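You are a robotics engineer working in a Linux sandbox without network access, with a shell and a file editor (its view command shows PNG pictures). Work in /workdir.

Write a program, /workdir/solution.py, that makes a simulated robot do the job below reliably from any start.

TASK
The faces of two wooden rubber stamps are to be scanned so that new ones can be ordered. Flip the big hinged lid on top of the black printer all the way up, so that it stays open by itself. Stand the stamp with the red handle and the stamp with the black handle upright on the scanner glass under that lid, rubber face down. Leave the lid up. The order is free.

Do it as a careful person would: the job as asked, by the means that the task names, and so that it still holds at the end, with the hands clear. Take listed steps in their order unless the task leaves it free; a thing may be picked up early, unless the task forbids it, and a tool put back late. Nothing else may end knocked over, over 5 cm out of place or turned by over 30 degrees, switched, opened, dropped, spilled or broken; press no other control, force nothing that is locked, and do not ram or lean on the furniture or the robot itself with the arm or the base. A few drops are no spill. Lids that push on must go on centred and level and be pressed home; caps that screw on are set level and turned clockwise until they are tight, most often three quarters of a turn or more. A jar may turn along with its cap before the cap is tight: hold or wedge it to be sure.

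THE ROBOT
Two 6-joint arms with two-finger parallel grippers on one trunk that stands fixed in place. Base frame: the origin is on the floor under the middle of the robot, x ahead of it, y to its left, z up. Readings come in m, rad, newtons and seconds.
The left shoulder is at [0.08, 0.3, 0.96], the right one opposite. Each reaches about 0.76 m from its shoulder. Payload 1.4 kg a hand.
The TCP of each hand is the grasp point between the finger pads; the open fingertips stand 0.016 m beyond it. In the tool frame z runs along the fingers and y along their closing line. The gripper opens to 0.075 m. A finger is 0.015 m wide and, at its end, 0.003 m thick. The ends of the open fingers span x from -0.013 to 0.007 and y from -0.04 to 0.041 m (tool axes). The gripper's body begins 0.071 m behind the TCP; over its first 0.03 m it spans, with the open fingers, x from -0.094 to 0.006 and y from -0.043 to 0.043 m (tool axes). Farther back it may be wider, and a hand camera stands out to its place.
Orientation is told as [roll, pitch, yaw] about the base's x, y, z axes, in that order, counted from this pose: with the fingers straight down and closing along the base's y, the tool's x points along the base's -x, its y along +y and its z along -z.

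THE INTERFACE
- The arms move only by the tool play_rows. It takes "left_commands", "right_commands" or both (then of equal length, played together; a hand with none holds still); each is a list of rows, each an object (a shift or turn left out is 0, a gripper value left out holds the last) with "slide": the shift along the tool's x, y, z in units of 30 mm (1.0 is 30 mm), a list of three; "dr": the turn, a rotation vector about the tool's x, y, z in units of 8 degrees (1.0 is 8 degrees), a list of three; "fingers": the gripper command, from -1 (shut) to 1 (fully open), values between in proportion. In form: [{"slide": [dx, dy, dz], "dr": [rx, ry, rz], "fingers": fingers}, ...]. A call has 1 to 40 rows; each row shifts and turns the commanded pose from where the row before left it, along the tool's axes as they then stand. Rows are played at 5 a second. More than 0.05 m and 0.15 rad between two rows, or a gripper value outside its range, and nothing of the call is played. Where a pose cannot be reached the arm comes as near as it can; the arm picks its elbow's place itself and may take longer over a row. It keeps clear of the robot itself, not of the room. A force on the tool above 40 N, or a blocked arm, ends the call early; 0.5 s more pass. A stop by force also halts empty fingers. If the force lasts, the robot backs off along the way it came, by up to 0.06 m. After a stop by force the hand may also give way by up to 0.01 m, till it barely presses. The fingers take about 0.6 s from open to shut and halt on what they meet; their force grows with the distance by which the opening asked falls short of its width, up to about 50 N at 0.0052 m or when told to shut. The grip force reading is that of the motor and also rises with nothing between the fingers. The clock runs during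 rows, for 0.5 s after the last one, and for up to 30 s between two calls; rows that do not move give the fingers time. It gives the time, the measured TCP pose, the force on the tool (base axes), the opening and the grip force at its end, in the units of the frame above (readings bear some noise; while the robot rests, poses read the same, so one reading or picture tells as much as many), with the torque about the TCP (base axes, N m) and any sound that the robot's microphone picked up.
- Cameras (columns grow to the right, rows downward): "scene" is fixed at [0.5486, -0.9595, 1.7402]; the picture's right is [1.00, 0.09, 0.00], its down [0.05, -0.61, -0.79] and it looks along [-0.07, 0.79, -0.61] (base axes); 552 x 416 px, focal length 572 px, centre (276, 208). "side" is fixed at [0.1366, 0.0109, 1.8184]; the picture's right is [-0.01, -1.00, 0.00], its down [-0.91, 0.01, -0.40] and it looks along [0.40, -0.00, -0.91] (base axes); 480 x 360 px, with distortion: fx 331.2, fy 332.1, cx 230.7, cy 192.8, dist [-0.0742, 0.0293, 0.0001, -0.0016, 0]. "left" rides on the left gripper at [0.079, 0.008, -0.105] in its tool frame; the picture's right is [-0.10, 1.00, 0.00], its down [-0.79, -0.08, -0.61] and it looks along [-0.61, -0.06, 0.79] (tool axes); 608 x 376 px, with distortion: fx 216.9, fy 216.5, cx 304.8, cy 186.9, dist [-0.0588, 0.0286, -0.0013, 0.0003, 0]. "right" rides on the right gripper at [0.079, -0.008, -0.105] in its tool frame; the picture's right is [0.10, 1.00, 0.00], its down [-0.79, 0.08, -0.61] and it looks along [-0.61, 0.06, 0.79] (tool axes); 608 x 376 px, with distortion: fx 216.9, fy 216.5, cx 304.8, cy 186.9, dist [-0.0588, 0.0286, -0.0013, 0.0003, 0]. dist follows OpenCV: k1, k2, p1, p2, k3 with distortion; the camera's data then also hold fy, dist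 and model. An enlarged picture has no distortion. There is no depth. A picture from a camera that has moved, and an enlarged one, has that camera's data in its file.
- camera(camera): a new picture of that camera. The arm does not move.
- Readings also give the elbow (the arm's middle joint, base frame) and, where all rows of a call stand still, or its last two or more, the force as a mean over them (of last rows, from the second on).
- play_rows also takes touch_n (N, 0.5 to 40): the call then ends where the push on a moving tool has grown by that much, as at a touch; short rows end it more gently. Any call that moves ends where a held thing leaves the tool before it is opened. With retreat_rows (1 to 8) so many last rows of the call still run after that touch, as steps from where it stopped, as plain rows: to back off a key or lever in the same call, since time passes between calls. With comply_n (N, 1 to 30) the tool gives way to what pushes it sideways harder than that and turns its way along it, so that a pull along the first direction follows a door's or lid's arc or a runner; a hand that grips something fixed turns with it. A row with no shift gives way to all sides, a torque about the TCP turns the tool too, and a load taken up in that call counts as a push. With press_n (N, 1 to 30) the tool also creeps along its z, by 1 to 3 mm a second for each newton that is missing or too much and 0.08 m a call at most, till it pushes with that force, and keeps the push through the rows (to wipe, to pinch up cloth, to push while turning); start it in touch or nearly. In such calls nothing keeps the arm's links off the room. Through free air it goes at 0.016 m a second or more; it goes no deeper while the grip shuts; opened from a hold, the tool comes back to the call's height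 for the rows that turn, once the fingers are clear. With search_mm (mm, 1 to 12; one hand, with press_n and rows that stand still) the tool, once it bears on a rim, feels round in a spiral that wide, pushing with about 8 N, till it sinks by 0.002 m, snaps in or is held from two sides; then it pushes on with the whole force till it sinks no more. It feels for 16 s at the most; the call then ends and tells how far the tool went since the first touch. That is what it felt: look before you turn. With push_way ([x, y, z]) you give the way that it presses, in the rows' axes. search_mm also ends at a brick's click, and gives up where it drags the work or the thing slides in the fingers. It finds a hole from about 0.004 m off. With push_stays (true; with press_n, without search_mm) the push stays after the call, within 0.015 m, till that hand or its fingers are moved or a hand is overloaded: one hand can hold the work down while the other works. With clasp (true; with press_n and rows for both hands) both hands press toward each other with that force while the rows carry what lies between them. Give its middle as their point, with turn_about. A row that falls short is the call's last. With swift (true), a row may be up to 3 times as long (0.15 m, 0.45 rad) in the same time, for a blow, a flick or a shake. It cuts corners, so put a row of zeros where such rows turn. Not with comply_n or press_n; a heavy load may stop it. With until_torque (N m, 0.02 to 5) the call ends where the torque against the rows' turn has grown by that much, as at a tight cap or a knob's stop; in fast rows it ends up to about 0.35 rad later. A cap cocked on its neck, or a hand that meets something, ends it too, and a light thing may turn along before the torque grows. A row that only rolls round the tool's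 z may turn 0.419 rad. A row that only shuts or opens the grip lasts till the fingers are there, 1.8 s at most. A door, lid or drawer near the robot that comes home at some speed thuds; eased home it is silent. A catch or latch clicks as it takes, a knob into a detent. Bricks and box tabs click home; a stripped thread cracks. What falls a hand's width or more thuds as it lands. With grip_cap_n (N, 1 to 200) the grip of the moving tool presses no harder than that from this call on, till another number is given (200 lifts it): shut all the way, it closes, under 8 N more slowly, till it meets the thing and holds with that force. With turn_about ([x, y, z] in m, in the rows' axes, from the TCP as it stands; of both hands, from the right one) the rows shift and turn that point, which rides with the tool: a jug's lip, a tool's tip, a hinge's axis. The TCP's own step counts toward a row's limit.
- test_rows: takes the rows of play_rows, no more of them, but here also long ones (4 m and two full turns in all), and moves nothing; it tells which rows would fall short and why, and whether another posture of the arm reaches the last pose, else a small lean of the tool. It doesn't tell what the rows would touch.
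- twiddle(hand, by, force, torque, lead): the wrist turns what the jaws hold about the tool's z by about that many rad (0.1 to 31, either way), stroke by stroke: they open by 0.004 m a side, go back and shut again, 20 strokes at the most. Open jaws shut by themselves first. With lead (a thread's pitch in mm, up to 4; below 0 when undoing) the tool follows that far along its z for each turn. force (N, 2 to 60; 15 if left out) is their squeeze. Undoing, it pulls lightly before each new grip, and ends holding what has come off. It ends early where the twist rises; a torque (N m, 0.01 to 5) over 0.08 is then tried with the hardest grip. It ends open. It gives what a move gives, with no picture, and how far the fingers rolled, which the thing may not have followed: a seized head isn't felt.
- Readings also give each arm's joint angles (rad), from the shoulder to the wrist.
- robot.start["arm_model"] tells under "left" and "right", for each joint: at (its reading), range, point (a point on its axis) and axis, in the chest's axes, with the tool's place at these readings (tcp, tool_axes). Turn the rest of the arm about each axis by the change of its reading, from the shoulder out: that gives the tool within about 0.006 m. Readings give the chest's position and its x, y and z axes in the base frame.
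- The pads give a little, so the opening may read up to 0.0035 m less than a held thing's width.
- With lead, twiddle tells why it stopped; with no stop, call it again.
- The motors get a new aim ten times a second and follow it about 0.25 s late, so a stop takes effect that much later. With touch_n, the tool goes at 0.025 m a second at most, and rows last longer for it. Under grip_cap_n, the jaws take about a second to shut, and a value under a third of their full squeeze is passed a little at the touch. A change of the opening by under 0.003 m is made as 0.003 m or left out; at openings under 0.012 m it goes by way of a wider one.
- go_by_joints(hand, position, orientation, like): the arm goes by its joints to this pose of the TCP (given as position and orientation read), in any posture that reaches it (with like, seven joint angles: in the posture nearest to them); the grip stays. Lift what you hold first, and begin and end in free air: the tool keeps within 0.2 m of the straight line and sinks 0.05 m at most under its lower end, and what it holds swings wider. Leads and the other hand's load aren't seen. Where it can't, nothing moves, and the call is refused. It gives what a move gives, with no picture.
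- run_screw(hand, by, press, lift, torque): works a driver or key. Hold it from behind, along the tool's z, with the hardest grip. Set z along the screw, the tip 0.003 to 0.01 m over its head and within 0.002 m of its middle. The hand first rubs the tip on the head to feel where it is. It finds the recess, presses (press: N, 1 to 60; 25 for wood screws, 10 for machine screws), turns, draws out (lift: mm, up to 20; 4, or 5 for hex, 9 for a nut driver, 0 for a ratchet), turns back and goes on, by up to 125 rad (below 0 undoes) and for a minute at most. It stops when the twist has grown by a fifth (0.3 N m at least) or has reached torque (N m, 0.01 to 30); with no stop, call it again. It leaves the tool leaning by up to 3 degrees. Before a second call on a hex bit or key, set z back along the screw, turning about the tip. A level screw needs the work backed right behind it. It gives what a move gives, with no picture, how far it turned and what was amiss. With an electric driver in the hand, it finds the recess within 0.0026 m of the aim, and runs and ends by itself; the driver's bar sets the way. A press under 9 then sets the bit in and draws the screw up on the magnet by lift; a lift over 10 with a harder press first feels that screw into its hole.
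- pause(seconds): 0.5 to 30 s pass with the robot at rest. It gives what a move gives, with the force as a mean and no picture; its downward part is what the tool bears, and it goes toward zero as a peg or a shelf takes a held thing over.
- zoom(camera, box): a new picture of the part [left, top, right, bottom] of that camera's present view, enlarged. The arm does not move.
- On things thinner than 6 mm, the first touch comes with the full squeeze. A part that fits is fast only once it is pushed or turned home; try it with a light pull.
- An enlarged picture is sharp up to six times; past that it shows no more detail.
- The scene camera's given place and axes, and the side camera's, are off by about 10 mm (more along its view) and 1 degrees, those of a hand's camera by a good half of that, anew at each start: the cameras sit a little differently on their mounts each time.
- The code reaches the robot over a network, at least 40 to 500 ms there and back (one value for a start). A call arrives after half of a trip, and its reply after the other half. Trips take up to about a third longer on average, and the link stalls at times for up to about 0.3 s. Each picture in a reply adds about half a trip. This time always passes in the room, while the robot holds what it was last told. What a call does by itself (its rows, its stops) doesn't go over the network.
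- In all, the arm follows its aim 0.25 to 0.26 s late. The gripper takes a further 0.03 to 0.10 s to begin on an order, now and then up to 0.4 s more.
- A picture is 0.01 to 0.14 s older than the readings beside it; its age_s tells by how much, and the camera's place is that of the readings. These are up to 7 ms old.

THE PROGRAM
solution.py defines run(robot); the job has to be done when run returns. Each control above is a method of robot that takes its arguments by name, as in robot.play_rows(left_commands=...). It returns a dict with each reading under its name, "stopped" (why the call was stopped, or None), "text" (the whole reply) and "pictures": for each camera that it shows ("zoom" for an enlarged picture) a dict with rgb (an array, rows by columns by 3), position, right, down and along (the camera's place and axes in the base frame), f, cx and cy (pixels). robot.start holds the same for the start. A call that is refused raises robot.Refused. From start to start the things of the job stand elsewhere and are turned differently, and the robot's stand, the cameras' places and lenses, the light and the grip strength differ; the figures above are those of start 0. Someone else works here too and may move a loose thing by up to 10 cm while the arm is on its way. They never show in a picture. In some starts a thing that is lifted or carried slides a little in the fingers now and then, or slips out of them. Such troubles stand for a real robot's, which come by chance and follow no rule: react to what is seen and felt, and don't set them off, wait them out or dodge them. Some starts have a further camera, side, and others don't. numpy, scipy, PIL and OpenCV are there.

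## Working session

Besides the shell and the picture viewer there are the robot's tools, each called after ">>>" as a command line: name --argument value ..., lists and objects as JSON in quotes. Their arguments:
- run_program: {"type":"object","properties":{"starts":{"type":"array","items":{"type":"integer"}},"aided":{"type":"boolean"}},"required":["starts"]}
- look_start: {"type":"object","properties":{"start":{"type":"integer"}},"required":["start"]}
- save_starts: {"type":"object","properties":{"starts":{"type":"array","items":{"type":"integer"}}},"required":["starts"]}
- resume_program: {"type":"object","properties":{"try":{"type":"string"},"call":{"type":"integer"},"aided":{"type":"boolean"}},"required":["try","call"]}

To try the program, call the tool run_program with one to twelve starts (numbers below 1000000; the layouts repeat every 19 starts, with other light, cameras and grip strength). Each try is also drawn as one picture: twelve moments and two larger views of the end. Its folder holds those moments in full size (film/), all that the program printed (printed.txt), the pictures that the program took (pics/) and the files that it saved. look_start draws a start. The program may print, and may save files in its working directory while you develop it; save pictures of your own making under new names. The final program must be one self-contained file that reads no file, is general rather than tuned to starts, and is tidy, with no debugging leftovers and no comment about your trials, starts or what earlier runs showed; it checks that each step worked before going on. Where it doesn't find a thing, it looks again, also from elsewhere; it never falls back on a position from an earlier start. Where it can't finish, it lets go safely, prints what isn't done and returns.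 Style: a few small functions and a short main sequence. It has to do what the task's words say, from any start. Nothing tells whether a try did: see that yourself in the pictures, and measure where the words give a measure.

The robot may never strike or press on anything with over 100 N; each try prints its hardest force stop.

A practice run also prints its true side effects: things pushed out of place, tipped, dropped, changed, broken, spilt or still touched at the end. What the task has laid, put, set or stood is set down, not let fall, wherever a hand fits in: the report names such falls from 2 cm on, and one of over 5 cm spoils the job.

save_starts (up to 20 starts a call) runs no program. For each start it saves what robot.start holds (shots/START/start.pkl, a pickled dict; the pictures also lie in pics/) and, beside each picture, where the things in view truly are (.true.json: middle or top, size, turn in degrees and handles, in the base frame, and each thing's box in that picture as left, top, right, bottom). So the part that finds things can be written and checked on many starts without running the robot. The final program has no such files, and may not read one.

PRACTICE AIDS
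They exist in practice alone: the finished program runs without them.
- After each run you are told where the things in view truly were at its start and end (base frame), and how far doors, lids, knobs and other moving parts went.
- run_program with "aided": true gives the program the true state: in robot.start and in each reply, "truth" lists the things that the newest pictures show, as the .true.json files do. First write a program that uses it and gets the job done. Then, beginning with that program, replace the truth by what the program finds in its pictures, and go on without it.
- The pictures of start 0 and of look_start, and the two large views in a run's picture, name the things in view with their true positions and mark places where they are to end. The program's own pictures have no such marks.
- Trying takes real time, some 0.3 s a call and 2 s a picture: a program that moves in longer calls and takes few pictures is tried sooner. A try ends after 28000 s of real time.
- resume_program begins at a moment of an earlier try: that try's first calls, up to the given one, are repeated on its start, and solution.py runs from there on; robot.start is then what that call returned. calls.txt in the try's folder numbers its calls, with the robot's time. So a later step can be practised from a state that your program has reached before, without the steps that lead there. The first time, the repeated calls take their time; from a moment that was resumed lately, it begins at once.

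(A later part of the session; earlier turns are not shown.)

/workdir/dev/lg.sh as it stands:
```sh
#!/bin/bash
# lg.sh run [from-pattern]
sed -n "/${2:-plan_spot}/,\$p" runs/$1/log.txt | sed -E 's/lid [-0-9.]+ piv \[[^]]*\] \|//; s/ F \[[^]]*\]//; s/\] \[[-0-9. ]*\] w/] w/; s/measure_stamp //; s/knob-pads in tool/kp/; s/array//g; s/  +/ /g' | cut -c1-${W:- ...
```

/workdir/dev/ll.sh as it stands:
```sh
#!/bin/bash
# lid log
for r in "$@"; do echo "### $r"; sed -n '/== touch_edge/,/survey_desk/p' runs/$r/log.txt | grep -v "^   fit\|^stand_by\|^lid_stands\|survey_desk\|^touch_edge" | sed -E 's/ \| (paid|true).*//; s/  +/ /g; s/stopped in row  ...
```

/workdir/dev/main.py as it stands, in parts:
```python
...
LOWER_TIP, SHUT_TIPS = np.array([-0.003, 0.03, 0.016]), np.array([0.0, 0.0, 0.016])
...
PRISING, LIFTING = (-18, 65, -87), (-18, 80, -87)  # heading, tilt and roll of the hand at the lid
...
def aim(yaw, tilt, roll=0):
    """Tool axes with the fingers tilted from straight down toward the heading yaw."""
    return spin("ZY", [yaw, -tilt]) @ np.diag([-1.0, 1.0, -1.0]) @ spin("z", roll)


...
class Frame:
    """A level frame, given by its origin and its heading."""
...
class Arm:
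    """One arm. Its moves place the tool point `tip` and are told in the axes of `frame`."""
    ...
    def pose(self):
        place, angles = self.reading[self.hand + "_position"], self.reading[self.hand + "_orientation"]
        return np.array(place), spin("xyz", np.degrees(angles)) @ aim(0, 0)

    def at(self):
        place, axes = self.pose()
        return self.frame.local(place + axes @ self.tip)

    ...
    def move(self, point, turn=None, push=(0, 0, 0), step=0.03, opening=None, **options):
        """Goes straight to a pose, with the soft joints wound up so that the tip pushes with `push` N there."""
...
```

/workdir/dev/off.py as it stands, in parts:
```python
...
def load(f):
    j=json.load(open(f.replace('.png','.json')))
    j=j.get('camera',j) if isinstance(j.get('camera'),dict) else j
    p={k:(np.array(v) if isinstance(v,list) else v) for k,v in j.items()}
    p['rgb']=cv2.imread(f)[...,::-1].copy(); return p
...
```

```bash
cd /workdir && dev/ll.sh 032_start2000 | tail -32;  dev/lg.sh 032_start2000 "== approach" | head -34
```

```text
== pr True
raise_lid:577 t51 [-0.0355 -0.0884 0.0736] e [ 2.8 0.9 -6.3] F [ 5. 3. -2.] el112 lid 35.7 0.847
raise_lid:579 t52 [-0.0358 -0.1 0.0362] e [1.8 5. 4.8] F [-0. 2. 3.] el116 lid 35.7 0.847
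raise_lid:580 t54 [ 0.0429 -0.1015 0.0355] e [0.5 3.5 6.1] F [-5. -2. 2.] el95 lid 35.7 0.847
sw:554 t56 [ 0.0751 -0.101 0.0835] e [ -2. 2.6 -11.5] F [-4. -1. -2.] el86 lid 35.7 0.847
sw:554 t58 [ 0.0943 -0.098 0.0958] e [ -4.7 6.7 -31.8] F [ 2. 3. -5.] el91 lid 35.9 0.847
sw:554 t59 [ 0.1053 -0.0979 0.0976] e [ -7.7 7.5 -58.3] F [-8. 0. -6.] el91 lid 38.1 0.847
sw:554 t60 [ 0.1132 -0.0983 0.1083] e [ -5.7 8.6 -75.7] F [-11. -1. -5.] el91 lid 42.7 0.847
sw:554 t61 [ 0.1264 -0.0991 0.1273] e [ -1.6 10.6 -78.2] F [-10. -1. -6.] el88 lid 50.9 0.847
sw:554 t62 [ 0.1482 -0.1004 0.1463] e [ 0.9 13.7 -66.1] F [-16. -3. -1.] el82 lid 61.6 0.847
sw:554 t63 [ 0.1743 -0.1016 0.1612] e [ -1.2 17.9 -40.8] F [-15. -1. -2.] el72 lid 72.8 0.847
ease_home:564 t72 [ 0.1961 -0.0996 0.1669] e [-2.4 1.9 5.4] F [-13. -2. 0.] el60 lid 81.2 0.847
ease_home:564 t72 [ 0.1983 -0.1003 0.1673] e [-2.2 1.3 5.7] F [-12. -3. 1.] el59 lid 81.9 0.847
ease_home:564 t73 [ 0.2009 -0.1 0.168 ] e [-1.6 1.6 6.4] F [-12. -2. 0.] el58 lid 82.9 0.847
ease_home:564 t74 [ 0.2028 -0.1001 0.1684] e [-1.7 1.5 6.8] F [-14. -2. 0.] el57 lid 83.5 0.847
ease_home:564 t75 [ 0.2043 -0.1001 0.1686] e [-2.2 1.5 7. ] F [-15. -2. 1.] el56 lid 84.1 0.847
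ease_home:564 t76 [ 0.206 -0.1001 0.1692] e [-2.5 1.5 7.6] F [-12. -1. 0.] el54 lid 84.8 0.847
ease_home:564 t77 [ 0.2087 -0.1004 0.1695] e [-1.8 1.2 7.8] F [-16. -2. 1.] el53 lid 85.8 0.847
ease_home:564 t78 [ 0.2108 -0.1 0.1701] e [-1.8 1.6 8.4] F [-11. -1. -1.] el51 lid 86.4 0.847
ease_home:564 t79 [ 0.2129 -0.1001 0.1705] e [-1.7 1.6 8.8] F [-14. -1. 1.] el50 lid 87.2 0.847
ease_home:564 t80 [ 0.2147 -0.1002 0.1708] e [-1.8 1.4 9.1] F [-12. -2. 2.] el48 lid 87.9 0.847
ease_home:564 t81 [ 0.2163 -0.0997 0.1705] e [-2.2 1.9 8.7] F [-22. -3. 0.] el47 lid 88.0 0.849
ease_home:564 t83 [ 0.2153 -0.0993 0.1747] e [-5.2 2.6 12.5] F [ 3. 2. -1.] el46 STOP2 the force on the tool passed its limit at 40 N (the reading lid 88.0 0.849
== raise_lid True
open_lid:596 t84 [ 0.1594 -0.1022 0.1604] e [ 4.1 -3. -13.7] F [ 6. 2. -3.] el79 lid 88.0 0.849
open_lid:598 t87 [-0.0606 -0.0898 0.1179] e [ 0.9 -4.4 -7.1] F [ 4. 3. -1.] el98 lid 88.0 0.849
== lid_stands True
open_lid:602 t92 [ 0.3858 -0.3285 1.0048] e [ 5.8 -8.6 4.9] F [4. 0. 2.] el112 lid 88.0 0.849
== lid_stands True
== measure_stamp ([0.94, 0.62], ('black', array([0.4784, 0.2273, 0.721 ]), array([ 0.08, -0.04, 1. ])))
== measure_stamp ([0.98], ('red', array([0.5685, 0.2047, 0.7125]), array([ 0.07, -0.04, 1. ])))
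== measure_stamp ([0.09, 0.09], None)
== approach True
== follow ([0.99], 'black', 'shift', ([ 11.1, -5. , -10.4]), 'kp', ([25.6, -5.7, 40.7]))
close_in:671 t104 [0.4772 0.2209 0.7854] e [ 2.1 2.1 -0.7] w 0.0461 el145 paid [0.593, 0.191, 0.754] y108 t0 | true [0.501, 0.214, 0.754] y-96 t0
close_in:672 t105 [0.4973 0.2175 0.7567] e [2.6 2.2 0.6] w 0.0461 el139 paid [0.593, 0.191, 0.754] y108 t0 | true [0.501, 0.214, 0.754] y-96 t0
== follow ([0.94], 'black', 'shift', ([ 5.3, -2.2, 0.9]), 'kp', ([-6.1, 0.2, 6.9]))
close_in:671 t107 [0.4887 0.219 0.7848] e [ 4.9 1.6 -2.5] w 0.0461 el143 paid [0.593, 0.191, 0.754] y108 t0 | true [0.501, 0.214, 0.754] y-96 t0
close_in:672 t108 [0.5067 0.2166 0.7578] e [3.2 2.7 0.5] w 0.0461 el137 paid [0.593, 0.191, 0.754] y108 t0 | true [0.501, 0.214, 0.754] y-96 t0
== follow ([0.89], 'black', 'shift', ([-0.4, 0.5, 0.7]), 'kp', ([-1.7, -0.1, -0.8]))
== close_in True
carry:690 t110 [0.5077 0.2164 0.7585] e [4.2 2.5 1.2] w 0.03 el137 paid [0.593, 0.191, 0.754] y108 t0 | true [0.501, 0.214, 0.754] y-96 t0
carry:691 t111 [0.5077 0.2163 0.7585] e [4.2 2.4 1.2] w 0.0231 el137 paid [0.593, 0.191, 0.754] y108 t0 | true [0.501, 0.214, 0.754] y-97 t0
carry:699 t112 [0.5119 0.2175 0.784 ] e [ 4.1 1.2 -4.5] w 0.0231 el137 paid [0.593, 0.191, 0.754] y108 t0 | true [0.505, 0.215, 0.78] y-96 t1
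carry:699 t115 [0.4892 0.2227 0.9148] e [ 1.1 2.7 -8.6] w 0.0231 el137 paid [0.593, 0.191, 0.754] y108 t0 | true [0.48, 0.219, 0.912] y-96 t1
carry:699 t118 [0.576 0.0177 0.9223] e [ 4.6 6.4 -1.1] w 0.0231 el99 paid [0.593, 0.191, 0.754] y108 t0 | true [0.566, 0.015, 0.918] y-115 t3
carry:699 t120 [ 0.642 -0.0204 0.9187] e [5.3 5.2 0.3] w 0.0231 el72 paid [0.593, 0.191, 0.754] y108 t0 | true [0.631, -0.022, 0.913] y-115 t2
== follow ([0.97], 'black', 'shift', ([-0.2, -0. , -0.1]), 'kp', ([ 0. , -0.5, -2.4]))
set_down:679 t122 [ 0.6736 -0.0388 0.9034] e [6.2 4. 1.9] w 0.0231 el54 paid [0.593, 0.191, 0.754] y108 t0 | true [0.661, -0.04, 0.897] y-115 t3
set_down:683 t124 [ 0.6737 -0.0387 0.9012] e [6.4 4.1 3.7] w 0.0231 el54 paid [0.593, 0.191, 0.754] y108 t0 | true [0.661, -0.041, 0.895] y-115 t3
set_down:683 t124 [ 0.6734 -0.0399 0.8996] e [6.1 2.8 6.1] w 0.0231 el55 paid [0.593, 0.191, 0.754] y108 t0 | true [0.661, -0.041, 0.893] y-115 t3
set_down:683 t125 [ 0.6739 -0.0394 0.896 ] e [6.5 3.4 6.5] w 0.0231 el55 paid [0.593, 0.191, 0.754] y108 t0 | true [0.661, -0.041, 0.89] y-115 t3
set_down:683 t126 [ 0.6744 -0.0394 0.8931] e [7. 3.4 7.6] w 0.0231 el55 paid [0.593, 0.191, 0.754] y108 t0 | true [0.662, -0.041, 0.887] y-115 t3
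set_down:683 t127 [ 0.6746 -0.0396 0.8892] e [7.3 3.2 7.7] w 0.0231 el55 paid [0.593, 0.191, 0.754] y108 t0 | true [0.662, -0.041, 0.883] y-115 t3
set_down:683 t128 [ 0.674 -0.0392 0.8829] e [6.6 3.6 5.4] w 0.0231 el56 paid [0.593, 0.191, 0.754] y108 t0 | true [0.661, -0.041, 0.877] y-115 t2
set_down:683 t129 [ 0.6747 -0.0398 0.8828] e [7.4 3. 9.3] w 0.0231 el56 paid [0.593, 0.191, 0.754] y108 t0 | true [0.662, -0.041, 0.877] y-115 t3
== carry True
withdraw:709 t130 [ 0.6751 -0.0404 0.882 ] e [7.8 2.4 8.4] w 0.0461 el56 paid [0.593, 0.191, 0.754] y108 t0 | true [0.663, -0.042, 0.876] y-115 t0
withdraw:710 t132 [ 0.6532 -0.0239 0.9209] e [ 8.5 -0.7 -6. ] w 0.0461 el67 paid [0.593, 0.191, 0.754] y108 t0 | true [0.663, -0.042, 0.876] y-115 t0
withdraw:711 t134 [ 0.6575 -0.0241 0.9841] e [ 4.3 -0.2 -15.9] w 0.0461 el51 paid [0.593, 0.191, 0.754] y108 t0 | true [0.663, -0.042, 0.876] y-115 t0
stand_by:187 t135 [0.5401 0.0371 1.013 ] e [ 8. 3.7 -9. ] w 0.0181 el54 paid [0.593, 0.191, 0.754] y108 t0 | true [0.663, -0.042, 0.876] y-115 t0
== ([0.85, 0.8], ('black', ([ 0.6585, -0.0238, 0.84 ]), ([ 0.39, -0.73, -0.56])))
== survey_glass {'black': ([ 0.6585, -0.0238, 0.8535])}
stand_by:187 t140 [0.3667 0.2574 0.989 ] e [ 6.7 -2.6 -1. ] w 0.0 el105 paid [0.593, 0.191, 0.754] y108 t0 | true [0.663, -0.042, 0.876] y-115 t0
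== ([0.99], ('red', ([0.569 , 0.2077, 0.7129]), ([ 0.07, -0.04, 1. ])))
== ([0.11, 0.11], None)
```

```bash
cd /workdir && grep "^prise_lid\|^touch_top\|^touch_edge\|== touch" runs/032_start2008/log.txt | sed -E 's/ \| (paid|true).*//; s/  +/ /g' | cut -c1-200 | tail -22; echo; echo "--- last prise step in each logged run"; for r in runs/02[89]_* runs/03[02]_*; do echo -n "${r#runs/} n=$(grep -c '^prise_lid' $r/log.txt) "; grep "^prise_lid" $r/log.txt | tail -1 | sed -E 's/ \| (paid|true).*//; s/  +/ /g; s/prise_lid:[0-9]+ t[0-9]+ //; s/stopped in row . \(right hand\): the force on the tool passed its limit//; s/ piv.*//' | cut -c1-150; done
```

```text
touch_edge:516 t35 [-0.0253 -0.0648 -0.0116] e [-1.7 -0.2 3.2] [ 1. -1. -0.] F [-5. -1. 1.] w 0.06 el123 lid -0.0 piv [0.789, -0.152]
touch_edge:516 t36 [-0.0216 -0.0652 -0.0125] e [-1.9 -0.6 2.3] [ 0. -0. -0.] F [-4. -2. 0.] w 0.06 el122 lid -0.0 piv [0.789, -0.152]
touch_edge:516 t38 [-0.0175 -0.0644 -0.0114] e [-1.9 0.1 3.4] [ 1. -1. -0.] F [-4. -2. 1.] w 0.06 el121 lid -0.0 piv [0.789, -0.152]
touch_edge:516 t39 [-0.0131 -0.0647 -0.0111] e [-1.5 -0.1 3.7] [ 0. -1. -0.] F [-6. -2. 0.] w 0.06 el120 lid -0.0 piv [0.789, -0.152]
touch_edge:516 t40 [-0.0091 -0.0647 -0.0116] e [-1.5 -0.1 3.2] [ 0. -1. -0.] F [-4. -1. 0.] w 0.06 el119 lid -0.0 piv [0.789, -0.152]
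touch_edge:516 t42 [-0.0074 -0.0648 -0.0135] e [-3.5 -0.2 1.4] [ 0. -0. -0.] F [-4. -1. 1.] w 0.06 el118 lid -0.0 piv [0.789, -0.152]
touch_edge:516 t43 [-0.0071 -0.0655 -0.0167] e [-6.5 -0.7 -1.8] [-0. 1. -0.] F [-6. -2. 2.] w 0.0601 el118 lid -0.0 piv [0.789, -0.152]
== touch_edge -0.0070670316144566215
prise_lid:524 t46 [-0.0031 -0.0659 -0.0247] e [-3.1 0.3 31. ] [-2. -3. -3.] F [-11. 1. 12.] w 0.0596 el118 lid -0.0 piv [0.789, -0.152]
prise_lid:527 t50 [-0.0031 -0.0652 -0.0224] e [-17.3 -9. -12.3] [-5. 3. -3.] F [-8. -1. -1.] w 0.06 el118 lid 0.0 piv [0.789, -0.152]
prise_lid:531 t52 [-0.003 -0.0658 -0.0205] e [-22.4 -9. -39.3] [-5. 8. -1.] F [-7. 0. -6.] w 0.0604 el118 lid 0.0 piv [0.789, -0.152]
prise_lid:531 t53 [-0.0029 -0.0663 -0.02 ] e [-24.6 -9.4 -51. ] [-5. 10. -0.] F [-7. 1. -4.] w 0.0605 el118 lid 0.0 piv [0.789, -0.152]
prise_lid:531 t54 [-0.0026 -0.0663 -0.0193] e [-26.6 -9.3 -61.2] [-6. 12. 0.] F [-7. -0. -8.] w 0.0607 el118 lid 0.0 piv [0.789, -0.152]
prise_lid:531 t56 [-0.0024 -0.0664 -0.0189] e [-28.7 -9.1 -71.9] [-6. 14. 0.] F [-8. 0. -9.] w 0.0608 el118 lid 0.0 piv [0.789, -0.152]
prise_lid:531 t57 [-0.0024 -0.0664 -0.018 ] e [-30.5 -8.6 -81.8] [-7. 16. 1.] F [ -7. 1. -12.] w 0.061 el118 lid 0.0 piv [0.789, -0.152]
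prise_lid:531 t58 [-0.0022 -0.0665 -0.0176] e [-31.6 -8.2 -92.7] [-7. 17. 1.] F [ -9. -0. -12.] w 0.061 el118 lid 0.1 piv [0.789, -0.152]
prise_lid:531 t60 [-0.002 -0.0666 -0.017 ] e [ -32.7 -7.6 -103. ] [-8. 19. 2.] F [ -9. -1. -13.] w 0.0612 el118 lid 0.1 piv [0.789, -0.152]
prise_lid:531 t61 [-0.0018 -0.0667 -0.0165] e [ -33.4 -6.7 -113.5] [-8. 21. 2.] F [ -9. -1. -14.] w 0.0613 el117 lid 0.1 piv [0.789, -0.152]
prise_lid:531 t62 [-0.0018 -0.0664 -0.0159] e [ -34.1 -5.5 -123.8] [-9. 23. 3.] F [ -7. -1. -18.] w 0.0614 el117 lid 0.1 piv [0.789, -0.152]
prise_lid:531 t64 [-0.0016 -0.0664 -0.0152] e [ -34.8 -4.7 -136.4] [-10. 25. 3.] F [ -9. -1. -18.] w 0.0616 el117 lid 0.2 piv [0.789, -0.152]
prise_lid:531 t65 [-0.0013 -0.067 -0.0143] e [ -35.3 -4.2 -149.1] [-11. 27. 4.] F [-11. -2. -19.] w 0.0616 el117 lid 0.2 piv [0.789, -0.152]
prise_lid:531 t66 [ 0.0046 -0.0687 0.0287] e [ -33. -3.5 -120.3] [-12. 25. 1.] F [-0. 0. 1.] w 0.06 el116 stopped in row 2 (right hand): the force on the tool passed its limit at 113 N (the readin lid

--- last prise step in each logged run
028_start50 n=12 [-0.0003 -0.0454 0.0347] e [-24.4 -2.3 -61.2] [-9. 13. 4.] F [-11. -2. -6.] w 0.0607 el113 lid 10.3
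028_start57 n=12 [ 0.0224 -0.0637 0.075 ] e [-18.1 -0.5 -40.3] [-6. 9. 0.] F [-9. 1. -4.] w 0.0602 el103 lid 22.1
028_start58 n=15 [ 0.0493 -0.0621 0.1163] e [ -3.1 0.2 -40.5] [-4. 9. 0.] F [ 0. -0. -5.] w 0.0604 el109 lid 33.5
028_start59 n=11 [ 0.0258 -0.0875 0.0383] e [-26.5 -3. -79.3] [-7. 16. -2.] F [-12. 0. -6.] w 0.0605 el102 lid 13.9
028_start60 n=14 [ 0.0393 -0.0631 0.0606] e [-17.2 -0.9 -72.1] [-8. 16. 0.] F [-11. -1. -4.] w 0.0602 el110 lid 21.6
028_start61 n=11 [ 0.0288 -0.0864 0.0624] e [-22. -2.4 -60.4] [-5. 13. -1.] F [-16. -2. -2.] w 0.0605 el103 lid 19.5
028_start62 n=14 [ 0.0299 -0.0864 0.1254] e [ -5.2 1.7 -44.5] [-4. 8. -0.] F [ 0. 0. -5.] w 0.0604 el92 lid 32.8
028_start63 n=12 [-0.0184 -0.0665 -0.0002] e [ -32.6 -0.2 -132.5] [-11. 24. 6.] F [-1. 0. -1.] w 0.06 el110 stopped in row 2 (right hand): the arm was blocked (hand on
028_start64 n=14 [ 0.0135 -0.0657 0.0125] e [ -27.1 1. -116.6] [-12. 22. 4.] F [0. 1. 0.] w 0.06 el106 stopped in row 2 (right hand): the arm was blocked (hand on some
028_start65 n=11 [ 0.0238 -0.0891 0.0426] e [-25.8 -3.8 -77.1] [-7. 15. -2.] F [-13. 1. -5.] w 0.0605 el103 lid 15.2
028_start66 n=11 [ 0.0336 -0.083 0.0543] e [-23.1 1.9 -55.6] [-7. 12. 0.] F [-10. 2. -6.] w 0.0603 el92 lid 17.4
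028_start67 n=11 [-0.0024 -0.0902 0.0045] e [ -34.5 -1.5 -116.2] [-10. 22. 3.] F [-4. -2. 1.] w 0.0602 el97 stopped in row 2 (right hand): the arm was blocked (hand on
029_start1001 n=10 [ 0.0044 -0.0674 0.0134] e [-30.9 -7.7 -85.6] [-8. 17. -0.] F [-12. -1. -8.] w 0.0608 el118 
029_start1002 n=11 [-0.0055 -0.0478 0.0481] e [-22.3 1. -41.8] [-8. 9. 3.] F [-13. -6. -5.] w 0.0605 el97 
029_start1003 n=12 [ 0.0191 -0.0642 0.0706] e [-24.9 -3. -55.3] [-8. 13. -1.] F [-14. 1. -4.] w 0.0603 el113 
029_start1004 n=12 [ 0.0197 -0.0679 0.0632] e [-19.9 -4. -48.3] [-6. 10. -0.] F [-8. -1. -6.] w 0.0602 el106 
029_start68 n=14 [ 0.0395 -0.066 0.0968] e [ -6.2 -2.7 -42.4] [-4. 8. 0.] F [-4. -2. -3.] w 0.0603 el106 
029_start69 n=11 [-0.0042 -0.0455 0.0292] e [-24.6 -3.4 -58.9] [-9. 12. 3.] F [-12. -0. -8.] w 0.0606 el115 
029_start70 n=13 [ 0.0016 -0.0699 0.0296] e [ -34.2 -5.2 -108.8] [-11. 22. -1.] F [-1. -1. 1.] w 0.06 el117 stopped in row 2 (right hand): the arm was blocked (hand on
029_start71 n=11 [-0.0074 -0.0458 0.0405] e [-23.3 2. -50.2] [-8. 10. 5.] F [-12. -2. -7.] w 0.0606 el98 
029_start72 n=11 [ 0.009 -0.0652 0.0336] e [-29.4 -4.5 -78.1] [-8. 17. 1.] F [-12. -1. -7.] w 0.0608 el115 
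029_start73 n=12 [ 0.0028 -0.0667 0.0031] e [ -31.4 -1.2 -105.4] [-10. 19. 4.] F [-13. -0. -10.] w 0.0606 el107 
029_start74 n=11 [ 0.0041 -0.0883 0.068 ] e [-23.1 -1.5 -60.3] [-8. 12. -1.] F [-18. -4. -3.] w 0.0603 el91 
029_start75 n=14 [ 0.0376 -0.0855 0.1176] e [ -3.5 0.8 -45.4] [-3. 8. 1.] F [-4. -1. -6.] w 0.0603 el93 
030_start57 n=12 [ 0.0194 -0.0653 0.0679] e [-20.4 -1.6 -45.2] [-7. 10. 0.] F [-4. 2. -5.] w 0.0604 el104 lid 19.5
030_start58 n=15 [ 0.0478 -0.0645 0.1152] e [ -4.8 -2. -41.9] [-4. 9. 0.] F [ 0. -0. -4.] w 0.0604 el109 lid 33.2
030_start62 n=14 [ 0.0214 -0.0869 0.1014] e [-11.3 2.5 -66.6] [-6. 12. -0.] F [-0. 1. -0.] w 0.06 el93 stopped in row 2 (right hand): the arm was blocked (hand on some
030_start69 n=11 [-0.0021 -0.0463 0.0331] e [-23.4 -4.1 -55.2] [-9. 11. 2.] F [-6. 5. -6.] w 0.0606 el114 lid 10.0
030_start72 n=11 [ 0.0114 -0.0649 0.0429] e [-28.2 -4.2 -69.4] [-8. 16. 0.] F [-14. -2. -6.] w 0.0605 el114 lid 10.9
030_start75 n=13 [ 0.0256 -0.0845 0.0768] e [-13.4 1.7 -69.8] [-6. 12. -0.] F [-4. -0. -5.] w 0.0603 el95 lid 24.9
032_start2000 n=15 [ 0.0088 -0.0894 0.0799] e [ -20.9 3. -102.2] [-10. 20. 1.] F [-0. -1. 1.] w 0.0601 el95 stopped in row 2 (right hand): the arm was blocked (hand on s
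032_start2008 n=14 [ 0.0046 -0.0687 0.0287] e [ -33. -3.5 -120.3] [-12. 25. 1.] F [-0. 0. 1.] w 0.06 el116  at 113 N (the readin lid 16.8
```

```bash
cd /workdir && cat > /tmp/t17.py <<'EOF'
import glob,re,sys,numpy as np
np.set_printoptions(precision=1,suppress=True,linewidth=220)
N=lambda s:np.array(re.findall(r'-?\d+\.?\d*(?:e-?\d+)?',s),float)
for r in sorted(sum((glob.glob(a) for a in sys.argv[1:]),[])):
    L=open(r+'/log.txt').read().splitlines(); cur=[]
    for l in L+['']:
        if l.startswith('set_down'): cur.append(l)
        elif cur:
            z=np.array([N(re.search(r't\d+ (\[[^]]*\])',c)[1])[2] for c in cur]); e=np.array([N(re.search(r' e (\[[^]]*\])',c)[1])[2] for c in cur])
            p=N(re.search(r't\d+ (\[[^]]*\])',cur[-1])[1]); g=z[0]-e[0]/1000-0.018
            tr=[]
            for c in cur:
                s=[N(x) for x in re.findall(r'(?:paid|true) (\[[^]]*\])',c)]
                if s: tr.append(1000*(min(s,key=lambda v:np.linalg.norm(v[:2]-p[:2]))[2]-0.876))
            print(r[5:].replace('_start',':'),'lag',' '.join(f'{v:.0f}' for v in e),'| step',' '.join(f'{v:.1f}' for v in -1000*np.diff(z)),'| end %+.0f'%(1000*(z[-1]-g)),'| gap',' '.join(f'{v:.0f}' for v in tr))
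            cur=[]
EOF
python3 /tmp/t17.py 'runs/02[89]_*' 'runs/032_*'
```

```text
028:50 lag 4 7 8 8 8 8 9 11 | step 1.0 3.4 3.7 3.8 4.4 3.2 1.4 | end +1 | gap 21 20 17 12 9 5 1 0
028:50 lag 5 6 6 8 8 10 9 13 | step 3.6 3.0 2.4 4.6 1.6 5.0 0.1 | end +3 | gap 21 17 15 12 7 6 1 1
028:57 lag 3 7 7 8 8 8 7 9 12 | step 0.4 3.8 3.0 4.0 4.3 4.1 2.8 0.3 | end -2 | gap 24 23 20 17 12 8 3 1 1
028:57 lag 2 4 8 8 5 8 8 9 13 | step 2.0 0.5 4.4 6.4 1.3 3.7 3.2 0.3 | end -1 | gap 22 20 19 14 9 7 4 0 0
028:58 lag 4 7 6 7 7 6 8 11 | step 0.4 5.7 2.4 4.7 4.3 2.4 0.4 | end +1 | gap 21 20 15 13 7 4 1 1
028:58 lag 2 5 5 7 7 5 6 9 | step 1.7 3.6 2.3 4.1 5.4 3.1 0.9 | end -1 | gap 22 20 16 14 10 4 1 1
028:59 lag 1 4 1 2 4 5 9 | step 1.4 6.6 2.6 2.4 2.5 0.3 | end +3 | gap 19 17 11 8 6 3 2
028:59 lag 2 3 5 3 6 8 12 | step 3.4 1.5 6.4 1.3 1.5 -0.0 | end +6 | gap 16 13 11 5 4 2 2
028:60 lag 3 4 4 8 6 9 7 11 | step 2.3 4.2 0.4 5.3 1.8 5.8 0.1 | end +1 | gap 20 18 13 13 8 6 0 0
028:60 lag 4 6 7 7 8 7 7 11 | step 2.1 3.2 3.8 3.1 5.0 3.8 0.1 | end +1 | gap 21 19 16 12 9 4 1 0
028:61 lag 3 4 8 5 7 7 11 | step 2.5 0.5 6.7 2.6 3.3 0.4 | end +5 | gap 19 16 16 9 6 3 3
028:61 lag 2 4 5 2 4 6 10 | step 2.3 2.7 7.1 1.5 2.5 0.2 | end +4 | gap 19 16 13 6 5 2 2
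028:62 lag 2 2 4 6 9 | step 3.4 2.1 2.3 0.9 | end +11 | gap 21 17 15 13 12
028:62 lag 2 1 6 7 6 6 8 10 | step 4.7 -0.9 3.0 5.1 3.5 2.9 1.6 | end +0 | gap 21 16 17 14 10 6 3 1
028:63 lag 2 5 8 7 6 6 8 12 | step 0.9 1.0 5.6 4.3 4.5 1.8 -0.0 | end +2 | gap 18 18 16 11 7 2 0 1
028:63 lag 3 4 7 6 7 5 7 11 | step 3.2 0.6 5.3 2.4 6.4 1.7 0.3 | end +1 | gap 20 17 16 11 8 2 0 0
028:64 lag 2 5 7 6 6 5 7 11 | step 1.4 1.4 5.2 4.0 4.8 2.0 0.6 | end +1 | gap 20 18 17 12 7 2 1 1
028:64 lag 2 4 7 7 6 8 9 12 | step 1.6 1.5 4.1 4.6 2.7 2.6 0.7 | end +2 | gap 18 17 15 11 6 3 0 0
028:65 lag 1 3 3 3 4 6 10 | step 1.7 4.5 3.7 3.6 1.1 0.2 | end +4 | gap 15 14 9 6 2 1 1
028:65 lag 0 3 4 5 5 8 11 | step 1.1 3.0 3.7 3.4 1.4 0.6 | end +5 | gap 14 14 11 6 3 2 2
028:66 lag 2 4 5 5 5 7 9 13 | step 1.4 3.3 4.3 4.2 1.8 1.8 0.3 | end +3 | gap 17 15 12 7 4 2 0 0
028:66 lag 0 3 5 5 5 6 9 12 | step 1.3 2.3 4.2 3.9 3.0 0.8 0.5 | end +2 | gap 17 16 13 9 6 2 2 1
028:67 lag 3 6 8 9 9 8 9 12 | step 1.4 1.3 3.7 4.2 4.7 2.9 1.0 | end +2 | gap 21 20 19 15 11 6 3 2
028:67 lag 5 5 10 11 9 9 8 10 14 | step 3.8 -0.8 3.2 5.5 4.5 4.3 2.0 0.9 | end -1 | gap 25 20 21 18 13 8 4 2 1
029:1001 lag 3 7 6 8 8 7 6 9 12 | step 0.3 4.5 2.1 4.5 4.9 4.8 0.8 0.7 | end -2 | gap 
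029:1001 lag 2 4 7 7 5 7 6 8 11 | step 1.3 1.4 4.0 5.8 2.2 4.8 2.3 0.6 | end -3 | gap 
029:1002 lag 3 4 9 7 7 8 7 11 | step 2.2 -0.2 5.3 4.2 3.7 4.4 0.4 | end +1 | gap 
029:1002 lag 2 3 7 8 7 8 8 9 12 | step 3.3 -0.3 3.7 5.1 2.9 4.0 3.0 0.7 | end -2 | gap 
029:1003 lag 3 6 8 7 7 6 9 12 | step 1.2 1.7 4.9 4.7 4.8 1.2 0.2 | end +2 | gap 
029:1003 lag 2 2 7 8 7 7 8 12 | step 3.7 -0.4 2.9 5.3 3.5 3.0 0.1 | end +2 | gap 
029:1004 lag 4 6 8 10 | step 2.3 2.0 1.4 | end +16 | gap 
029:1004 lag 6 6 10 11 10 10 9 10 14 | step 3.2 0.7 2.4 5.4 4.1 5.1 2.5 0.5 | end -0 | gap 
029:68 lag 2 3 6 6 5 8 8 10 | step 3.2 1.1 3.3 4.9 1.7 4.0 1.5 | end +0 | gap 
029:68 lag 4 7 7 10 7 5 7 10 14 | step 1.1 3.9 1.7 6.4 6.6 2.0 0.7 -0.0 | end -0 | gap 
029:69 lag 5 7 10 7 8 8 8 12 | step 1.9 1.2 6.5 3.2 4.2 3.5 0.2 | end +2 | gap 
029:69 lag 4 4 7 9 8 7 7 11 | step 4.5 0.3 2.1 4.8 5.1 4.1 0.6 | end +1 | gap 
029:70 lag 1 1 5 3 5 5 7 9 | step 3.5 0.4 6.0 2.3 3.8 2.1 1.7 | end -1 | gap 
029:70 lag 0 3 5 4 3 5 5 9 12 | step 1.3 1.8 5.5 4.8 1.9 4.0 0.1 0.6 | end -2 | gap 
029:71 lag 2 3 8 7 6 6 7 11 | step 3.5 -1.3 5.2 4.3 4.1 3.2 0.3 | end +1 | gap 
029:71 lag 2 6 7 7 6 7 6 8 12 | step -0.4 2.9 4.5 4.4 3.7 4.6 1.7 0.7 | end -2 | gap 
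029:72 lag 2 2 6 8 5 5 8 12 | step 4.0 -0.3 2.7 6.8 4.0 0.6 0.2 | end +2 | gap 
029:72 lag 2 6 6 7 7 5 9 | step -0.5 3.7 3.5 4.2 5.5 0.1 | end +3 | gap 
029:73 lag 5 8 11 | step 0.2 1.4 | end +21 | gap 
029:73 lag 5 7 8 8 8 8 9 10 14 | step 1.8 2.9 4.4 4.0 3.7 3.3 3.3 0.1 | end -0 | gap 
029:74 lag 4 7 9 8 8 5 7 11 | step 1.9 1.3 5.0 3.8 7.8 1.2 0.2 | end +1 | gap 
029:74 lag 4 8 9 8 8 7 7 10 15 | step 0.1 3.0 5.5 3.7 4.8 4.5 0.5 -0.3 | end +1 | gap 
029:75 lag 1 2 5 7 4 7 7 11 | step 2.9 1.3 2.4 6.8 1.0 3.7 -0.1 | end +1 | gap 
029:75 lag 1 3 4 6 6 6 8 12 | step 2.6 3.0 1.3 4.6 3.4 2.6 0.3 | end +2 | gap 
032:2000 lag 2 4 6 6 8 8 5 9 | step 2.2 1.6 3.6 2.9 3.9 6.3 0.1 | end -1 | gap 21 19 17 14 11 7 1 1
032:2000 lag 4 5 7 7 7 8 12 | step 3.1 1.8 4.2 4.0 3.0 -0.0 | end +6 | gap 24 20 18 15 10 8 8
032:2008 lag -0 4 4 6 3 6 5 10 | step -0.0 4.2 1.8 7.1 1.0 4.3 -0.1 | end -0 | gap 19 19 14 12 6 5 0 0
032:2008 lag 0 2 3 1 4 5 6 10 | step 2.2 3.2 6.4 0.7 2.7 3.5 -0.0 | end -0 | gap 21 19 15 8 9 6 2 2
```

```bash
cd /workdir && sed -n 22,42p runs/032_start2008/calls.txt | tr '\n' ';'; echo; grep "printer_frame" runs/032_start2008/log.txt; grep -c . runs/032_start2008/log.txt; dev/lg.sh 032_start2000 "== approach" | grep -A14 "^carry:699" | tail -22 | cut -c1-170; ls dev; ls *.md notes* 2>/dev/null
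```

```text
22 40.3 s play_rows;23 41.6 s play_rows;24 43.0 s play_rows;25 46.1 s play_rows;26 49.8 s play_rows;27 51.5 s play_rows;28 52.9 s play_rows;29 54.2 s play_rows;30 55.5 s play_rows;31 56.9 s play_rows;32 58.2 s play_rows;33 59.5 s play_rows;34 60.8 s play_rows;35 62.2 s play_rows;36 63.5 s play_rows;37 64.9 s play_rows;38 66.3 s play_rows;39 67.6 s play_rows;40 69.1 s play_rows;41 70.8 s play_rows;42 72.1 s play_rows;
== printer_frame (array([ 0.5453, -0.1211,  0.864 ]), np.float64(2.7))
167
withdraw:710 t132 [ 0.6532 -0.0239 0.9209] e [ 8.5 -0.7 -6. ] w 0.0461 el67 paid [0.593, 0.191, 0.754] y108 t0 | true [0.663, -0.042, 0.876] y-115 t0
withdraw:711 t134 [ 0.6575 -0.0241 0.9841] e [ 4.3 -0.2 -15.9] w 0.0461 el51 paid [0.593, 0.191, 0.754] y108 t0 | true [0.663, -0.042, 0.876] y-115 t0
stand_by:187 t135 [0.5401 0.0371 1.013 ] e [ 8. 3.7 -9. ] w 0.0181 el54 paid [0.593, 0.191, 0.754] y108 t0 | true [0.663, -0.042, 0.876] y-115 t0
--
carry:699 t170 [0.6027 0.1935 0.7796] e [ 2.3 1.9 -8.1] w 0.0231 el111 paid [0.595, 0.191, 0.776] y108 t1 | true [0.663, -0.042, 0.876] y-115 t0
carry:699 t172 [0.5825 0.1982 0.9115] e [ 1.7 2.7 -11.1] w 0.0231 el113 paid [0.574, 0.196, 0.908] y108 t2 | true [0.663, -0.042, 0.876] y-115 t0
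carry:699 t175 [0.6279 0.0705 0.9202] e [ 2.9 5.7 -2.5] w 0.0231 el95 paid [0.619, 0.069, 0.917] y96 t6 | true [0.663, -0.042, 0.876] y-115 t0
carry:699 t176 [0.6986 0.041 0.919 ] e [4.4 5.1 1.3] w 0.0231 el66 paid [0.688, 0.04, 0.915] y96 t6 | true [0.663, -0.042, 0.876] y-115 t0
== follow ([1.0], 'red', 'shift', ([-0.4, 0.1, 0.6]), 'kp', ([-1.3, -0.7, -2.6]))
set_down:679 t179 [0.7326 0.0267 0.904 ] e [5.8 4.3 4. ] w 0.0231 el44 paid [0.72, 0.027, 0.9] y96 t7 | true [0.663, -0.042, 0.876] y-115 t0
set_down:683 t180 [0.7329 0.027 0.9009] e [6. 4.6 4.9] w 0.0231 el44 paid [0.72, 0.027, 0.896] y96 t6 | true [0.663, -0.042, 0.876] y-115 t0
set_down:683 t181 [0.7328 0.0271 0.8991] e [6. 4.7 7.1] w 0.0231 el44 paid [0.72, 0.026, 0.894] y96 t6 | true [0.663, -0.042, 0.876] y-115 t0
set_down:683 t182 [0.7329 0.0267 0.8949] e [6.1 4.3 6.9] w 0.0231 el45 paid [0.72, 0.026, 0.891] y96 t7 | true [0.663, -0.042, 0.876] y-115 t0
set_down:683 t183 [0.7323 0.0268 0.8909] e [5.5 4.4 6.9] w 0.0231 el46 paid [0.72, 0.026, 0.886] y96 t7 | true [0.663, -0.042, 0.876] y-115 t0
set_down:683 t184 [0.7326 0.027 0.8879] e [5.8 4.6 7.9] w 0.0231 el46 paid [0.72, 0.026, 0.884] y96 t7 | true [0.663, -0.042, 0.876] y-115 t0
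set_down:683 t184 [0.7329 0.0273 0.8879] e [ 6.1 4.9 11.9] w 0.0231 el45 paid [0.72, 0.026, 0.884] y96 t7 | true [0.663, -0.042, 0.876] y-115 t0
== carry True
withdraw:709 t186 [0.7326 0.0275 0.8879] e [ 5.8 5.1 11.9] w 0.0461 el46 paid [0.724, 0.025, 0.876] y96 t0 | true [0.663, -0.042, 0.876] y-115 t0
withdraw:710 t188 [0.7073 0.0403 0.9265] e [ 7.1 -0.7 -6.4] w 0.0461 el61 paid [0.724, 0.025, 0.876] y96 t0 | true [0.663, -0.042, 0.876] y-115 t0
withdraw:711 t189 [0.7124 0.041 0.9818] e [ 5. 0.7 -18.2] w 0.0461 el46 paid [0.724, 0.025, 0.876] y96 t0 | true [0.663, -0.042, 0.876] y-115 t0
stand_by:187 t191 [0.5603 0.0957 1.0119] e [ 4.7 2.1 -10.1] w 0.0042 el58 paid [0.724, 0.025, 0.876] y96 t0 | true [0.663, -0.042, 0.876] y-115 t0
== ([0.81, 0.8], ('black', ([ 0.659 , -0.025 , 0.8362]), ([ 0.05, -0.05, 1. ])))
base.py
cap.py
cap2.py
collect.py
fault.py
fitk.py
hang.py
hook.py
kin.py
lg.sh
lid1.py
lid2.py
ll.sh
main.py
main_v1.py
main_v2.py
main_v3.py
main_v4.py
main_v5.py
main_v6.py
main_v7.py
mont.py
off.py
pr.sh
probe1.py
reach.py
show19.py
snap.py
tau.py
trackset.py
vis0.py
vis1.py
wrap.py
```

```bash
cd /workdir && cat > dev/exp1.py <<'EOF'

import pickle, time
def run(robot):
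    print(sorted(robot.start.keys()))
    st = dict(robot.start)
    if "arm_model" not in st:
        st["arm_model"] = pickle.load(open("/workdir/shots/13/start.pkl", "rb"))["arm_model"]
    class P:
        start = st
        dry = True
        def play_rows(s, **k):
            return dict(st, stopped=None, text="") if s.dry else robot.play_rows(**k)
    p = P(); arm = Arm(p, "right"); arm.frame, arm.tip = Frame([0.5453, -0.1211, 0.864], 2.7), LOWER_TIP
    y = np.interp(0.5453, [0.49, 0.59], [-0.04, -0.085])
    arm.move([-0.0016, y, -0.0152], aim(*PRISING), push=(0.4 * 18, 0, 18))
    print("e", 1000 * (arm.pose()[0] - arm.command[0]))
    p.dry = False
    for lift in (19.5, 21, 22.5):
        x, _, z = arm.at()
        ok = arm.move([x, y, z], push=(0.4 * lift, 0, lift), step=0.008)
        print(arm.at(), arm.reading["text"][:1500])
        if not ok or arm.at()[2] > 0: break
    robot.zoom(camera="scene", box=[230, 200, 430, 350]); robot.camera(camera="right")
EOF
cat dev/main.py dev/exp1.py > solution.py
```

```text
(no output)
```

>>> resume_program --try "032_start2008" --call 37 --aided true

```text
start 2008: the program ran to its end; ended at 68 s after 3 calls; force stops 0; side effects: printer lid is still touched; printer lid was not taken as far as it goes; picture: runs/033_start2008/film.png
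truly, at the start (base frame, m): scanner lid middle [0.664, -0.12, 0.855], turned to -0.0 degrees (shut 0.0, open 88.0); paid stamp middle [0.402, 0.121, 0.754], turned -138.0 degrees; scanner glass top [0.663, -0.12, 0.842], turned -90.0 degrees; true copy stamp middle [0.499, 0.304, 0.754], turned -42.0 degrees; printer power key middle [0.561, -0.304, 0.864], slid to -0.0 (shut 0.0, open 0.002); printer copy key middle [0.587, -0.304, 0.864], slid to -0.0 (shut 0.0, open 0.002); printer output flap middle [0.535, -0.152, 0.787], turned to 0.0 degrees (shut 0.0, open 88.0); paper slip middle [0.424, -0.145, 0.72], its own corners [[0.415, -0.195, 0.72], [0.474, -0.13, 0.72], [0.434, -0.094, 0.72], [0.375, -0.159, 0.72]], 100% lying open; handwritten note middle [0.545, -0.454, 0.75], its own corners [[0.452, -0.502, 0.75], [0.626, -0.521, 0.75], [0.638, -0.406, 0.75], [0.464, -0.388, 0.75]], 100% lying open; paper cassette middle [0.609, -0.152, 0.734], slid to 0.0 (shut 0.0, open 0.165); wad of copy paper middle [0.623, -0.152, 0.733], turned -90.0 degrees; power strip switch middle [0.667, -0.481, 0.783], turned to 12.0 degrees (shut -12.0, open 12.0); usb lead middle [0.544, -0.593, 0.768]; printer middle [0.681, -0.152, 0.794], turned -90.0 degrees; printer cord middle [0.73, -0.388, 0.763]; printer plug middle [0.711, -0.471, 0.784], turned 12.0 degrees
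truly, at the end (base frame, m): scanner lid middle [0.689, -0.12, 0.923], turned to 32.1 degrees (shut 0.0, open 88.0); paid stamp middle [0.402, 0.121, 0.754], turned -138.0 degrees; scanner glass top [0.673, -0.121, 0.842], turned -90.0 degrees; true copy stamp middle [0.499, 0.304, 0.754], turned -42.0 degrees; printer power key middle [0.571, -0.305, 0.864], slid to -0.0 (shut 0.0, open 0.002); printer test page key middle [0.623, -0.305, 0.864], slid to -0.0 (shut 0.0, open 0.002); printer head cleaning key middle [0.649, -0.305, 0.864], slid to -0.0 (shut 0.0, open 0.002); printer output flap middle [0.545, -0.153, 0.787], turned to 0.0 degrees (shut 0.0, open 88.0); printer middle [0.691, -0.153, 0.794], turned -90.0 degrees; paper cassette middle [0.619, -0.153, 0.734], slid to 0.0 (shut 0.0, open 0.165); wad of copy paper middle [0.634, -0.152, 0.733], turned -90.0 degrees; ink port flap middle [0.801, -0.302, 0.871], turned to -0.0 degrees (shut 0.0, open 100.0); paper slip middle [0.424, -0.145, 0.72], its own corners [[0.415, -0.195, 0.72], [0.474, -0.13, 0.72], [0.434, -0.094, 0.72], [0.375, -0.159, 0.72]], 100% lying open; printer cord middle [0.737, -0.388, 0.763]; handwritten note middle [0.545, -0.454, 0.75], its own corners [[0.452, -0.502, 0.75], [0.626, -0.52, 0.75], [0.638, -0.406, 0.75], [0.464, -0.388, 0.75]], 100% lying open; power strip switch middle [0.667, -0.477, 0.783], turned to 12.0 degrees (shut -12.0, open 12.0)
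truly, parts that move: scanner lid turns from 0 (shut) to 88 (open) degrees: -0 at the start, -0 to 32.1 on the way, 32.1 at the end; printer power key slides from 0 (shut) to 2 (open) mm: -0 at the start, -0 to -0 on the way, -0 at the end; printer copy key slides from 0 (shut) to 2 (open) mm: -0 at the start, -0 to -0 on the way, -0 at the end; printer output flap turns from 0 (shut) to 88 (open) degrees: 0 at the start, 0 to 0 on the way, 0 at the end; paper cassette slides from 0 (shut) to 165 (open) mm: 0 at the start, 0 to 0 on the way, 0 at the end; power strip switch turns from -12 (shut) to 12 (open) degrees: 12 at the start, 12 to 12 on the way, 12 at the end; ink port flap turns from 0 (shut) to 100 (open) degrees: -0 at the start, -0 to -0 on the way, -0 at the end; printer test page key slides from 0 (shut) to 2 (open) mm: -0 at the start, -0 to -0 on the way, -0 at the end
['arm_model', 'chest axes', 'chest position', 'left_elbow', 'left_ft_force', 'left_ft_torque', 'left_gripper_force', 'left_gripper_width', 'left_joint angles', 'left_orientation', 'left_position', 'pictures', "right joints allow a turn about the tool's z of", 'right_elbow', 'right_ft_force', 'right_ft_torque', 'right_gripper_force', 'right_gripper_width', 'right_joint angles', 'right_orientation', 'right_position', 'stopped', 't', 'text', 'truth']
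e [ -35.26073452   -3.88124918 -148.94562594]
[ 0.04073461 -0.06791278  0.11267037] t: 66.2
left_position: [0.3606, 0.2998, 0.9975]
left_orientation: [0.005, -0.351, -0.171]
left_ft_force: [1.4, -0.8, 1.2]
left_ft_torque: [0.05, -0.02, 0.03]
left_gripper_width: 0.075
left_gripper_force: 0.1
left_joint angles: [-0.005, -0.045, 0.0, 1.798, 1.042, 1.515, -0.166]
left_elbow: [0.0679, 0.3001, 1.2239]
right_position: [0.5729, -0.1933, 1.006]
right_orientation: [-1.475, -0.281, 1.213]
right_ft_force: [-3.7, -0.1, -4.4]
right_ft_torque: [-0.06, 0.18, -0.09]
right_gripper_width: 0.0604
right_gripper_force: 2.7
right_joint angles: [0.496, 0.492, 0.0, 1.951, -0.738, 2.393, -1.19]
right_elbow: [0.1868, -0.2309, 1.1929]
right joints allow a turn about the tool's z of: [3.142, -0.698]
chest position: [0.0001, 0.0001, 0.96]
chest axes: [[1.0, 0.0, 0.0], [0.0, 1.0, 0.0001], [0.0, -0.0001, 1.0]]
```

```bash
cd /workdir && sed -i 's/step=0.008)/step=0.002)/; s/print(arm.at(), arm.reading\["text"\]\[:1500\])/print(arm.at(), arm.reading["stopped"], [l for l in arm.reading["text"].splitlines() if not l.startswith(("left", "chest"))])/; s/    print(sorted(robot.start.keys()))\n//' dev/exp1.py && sed -i '/print(sorted/d' dev/exp1.py && cat dev/main.py dev/exp1.py > solution.py; grep -rh "arm was blocked" runs/*/printed.txt runs/*/log.txt 2>/dev/null | sed -E 's/.*(the arm was blocked)/\1/' | awk '{print length, $0}' | sort -rn | head -3 | cut -c1-400; grep -rh "passed its limit" runs/*/printed.txt runs/*/log.txt 2>/dev/null | sed -E 's/.*(passed its limit)/\1/' | awk '{print length, $0}' | sort -rn | head -4 | cut -c1-400
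```

```text
165 the arm was blocked; the commanded pose is now the measured  lid 88.0 piv [0.846, -0.051] | paid [0.696, 0.006, 0.876] y-105 t0 | true [0.462, -0.076, 0.733] y91 t91
164 the arm was blocked (hand on something outside); the comman lid 15.6 piv [0.749, -0.102] | paid [0.348, 0.164, 0.754] y-153 t0 | true [0.504, 0.362, 0.754] y-147 t0
162 the arm was blocked (hand on something outside); the comman lid 35.7 piv [0.847, -0.102] | paid [0.593, 0.191, 0.754] y108 t0 | true [0.501, 0.214, 0.754] y-96 t0
142 passed its limit at 40 N (the reading lid 88.0 piv [0.749, -0.101] | paid [0.348, 0.164, 0.754] y-153 t0 | true [0.504, 0.362, 0.754] y-147 t0
141 passed its limit at 40 N (the reading lid 88.0 piv [0.799, -0.152] | paid [0.402, 0.121, 0.754] y-138 t0 | true [0.499, 0.304, 0.754] y-42 t0
141 passed its limit at 113 N (the readin lid 16.8 piv [0.799, -0.153] | paid [0.402, 0.121, 0.754] y-138 t0 | true [0.499, 0.304, 0.754] y-42 t0
140 passed its limit at 49 N (the reading lid 88.0 piv [0.849, -0.101] | paid [0.598, 0.171, 0.754] y145 t0 | true [0.486, 0.336, 0.754] y-40 t0
```

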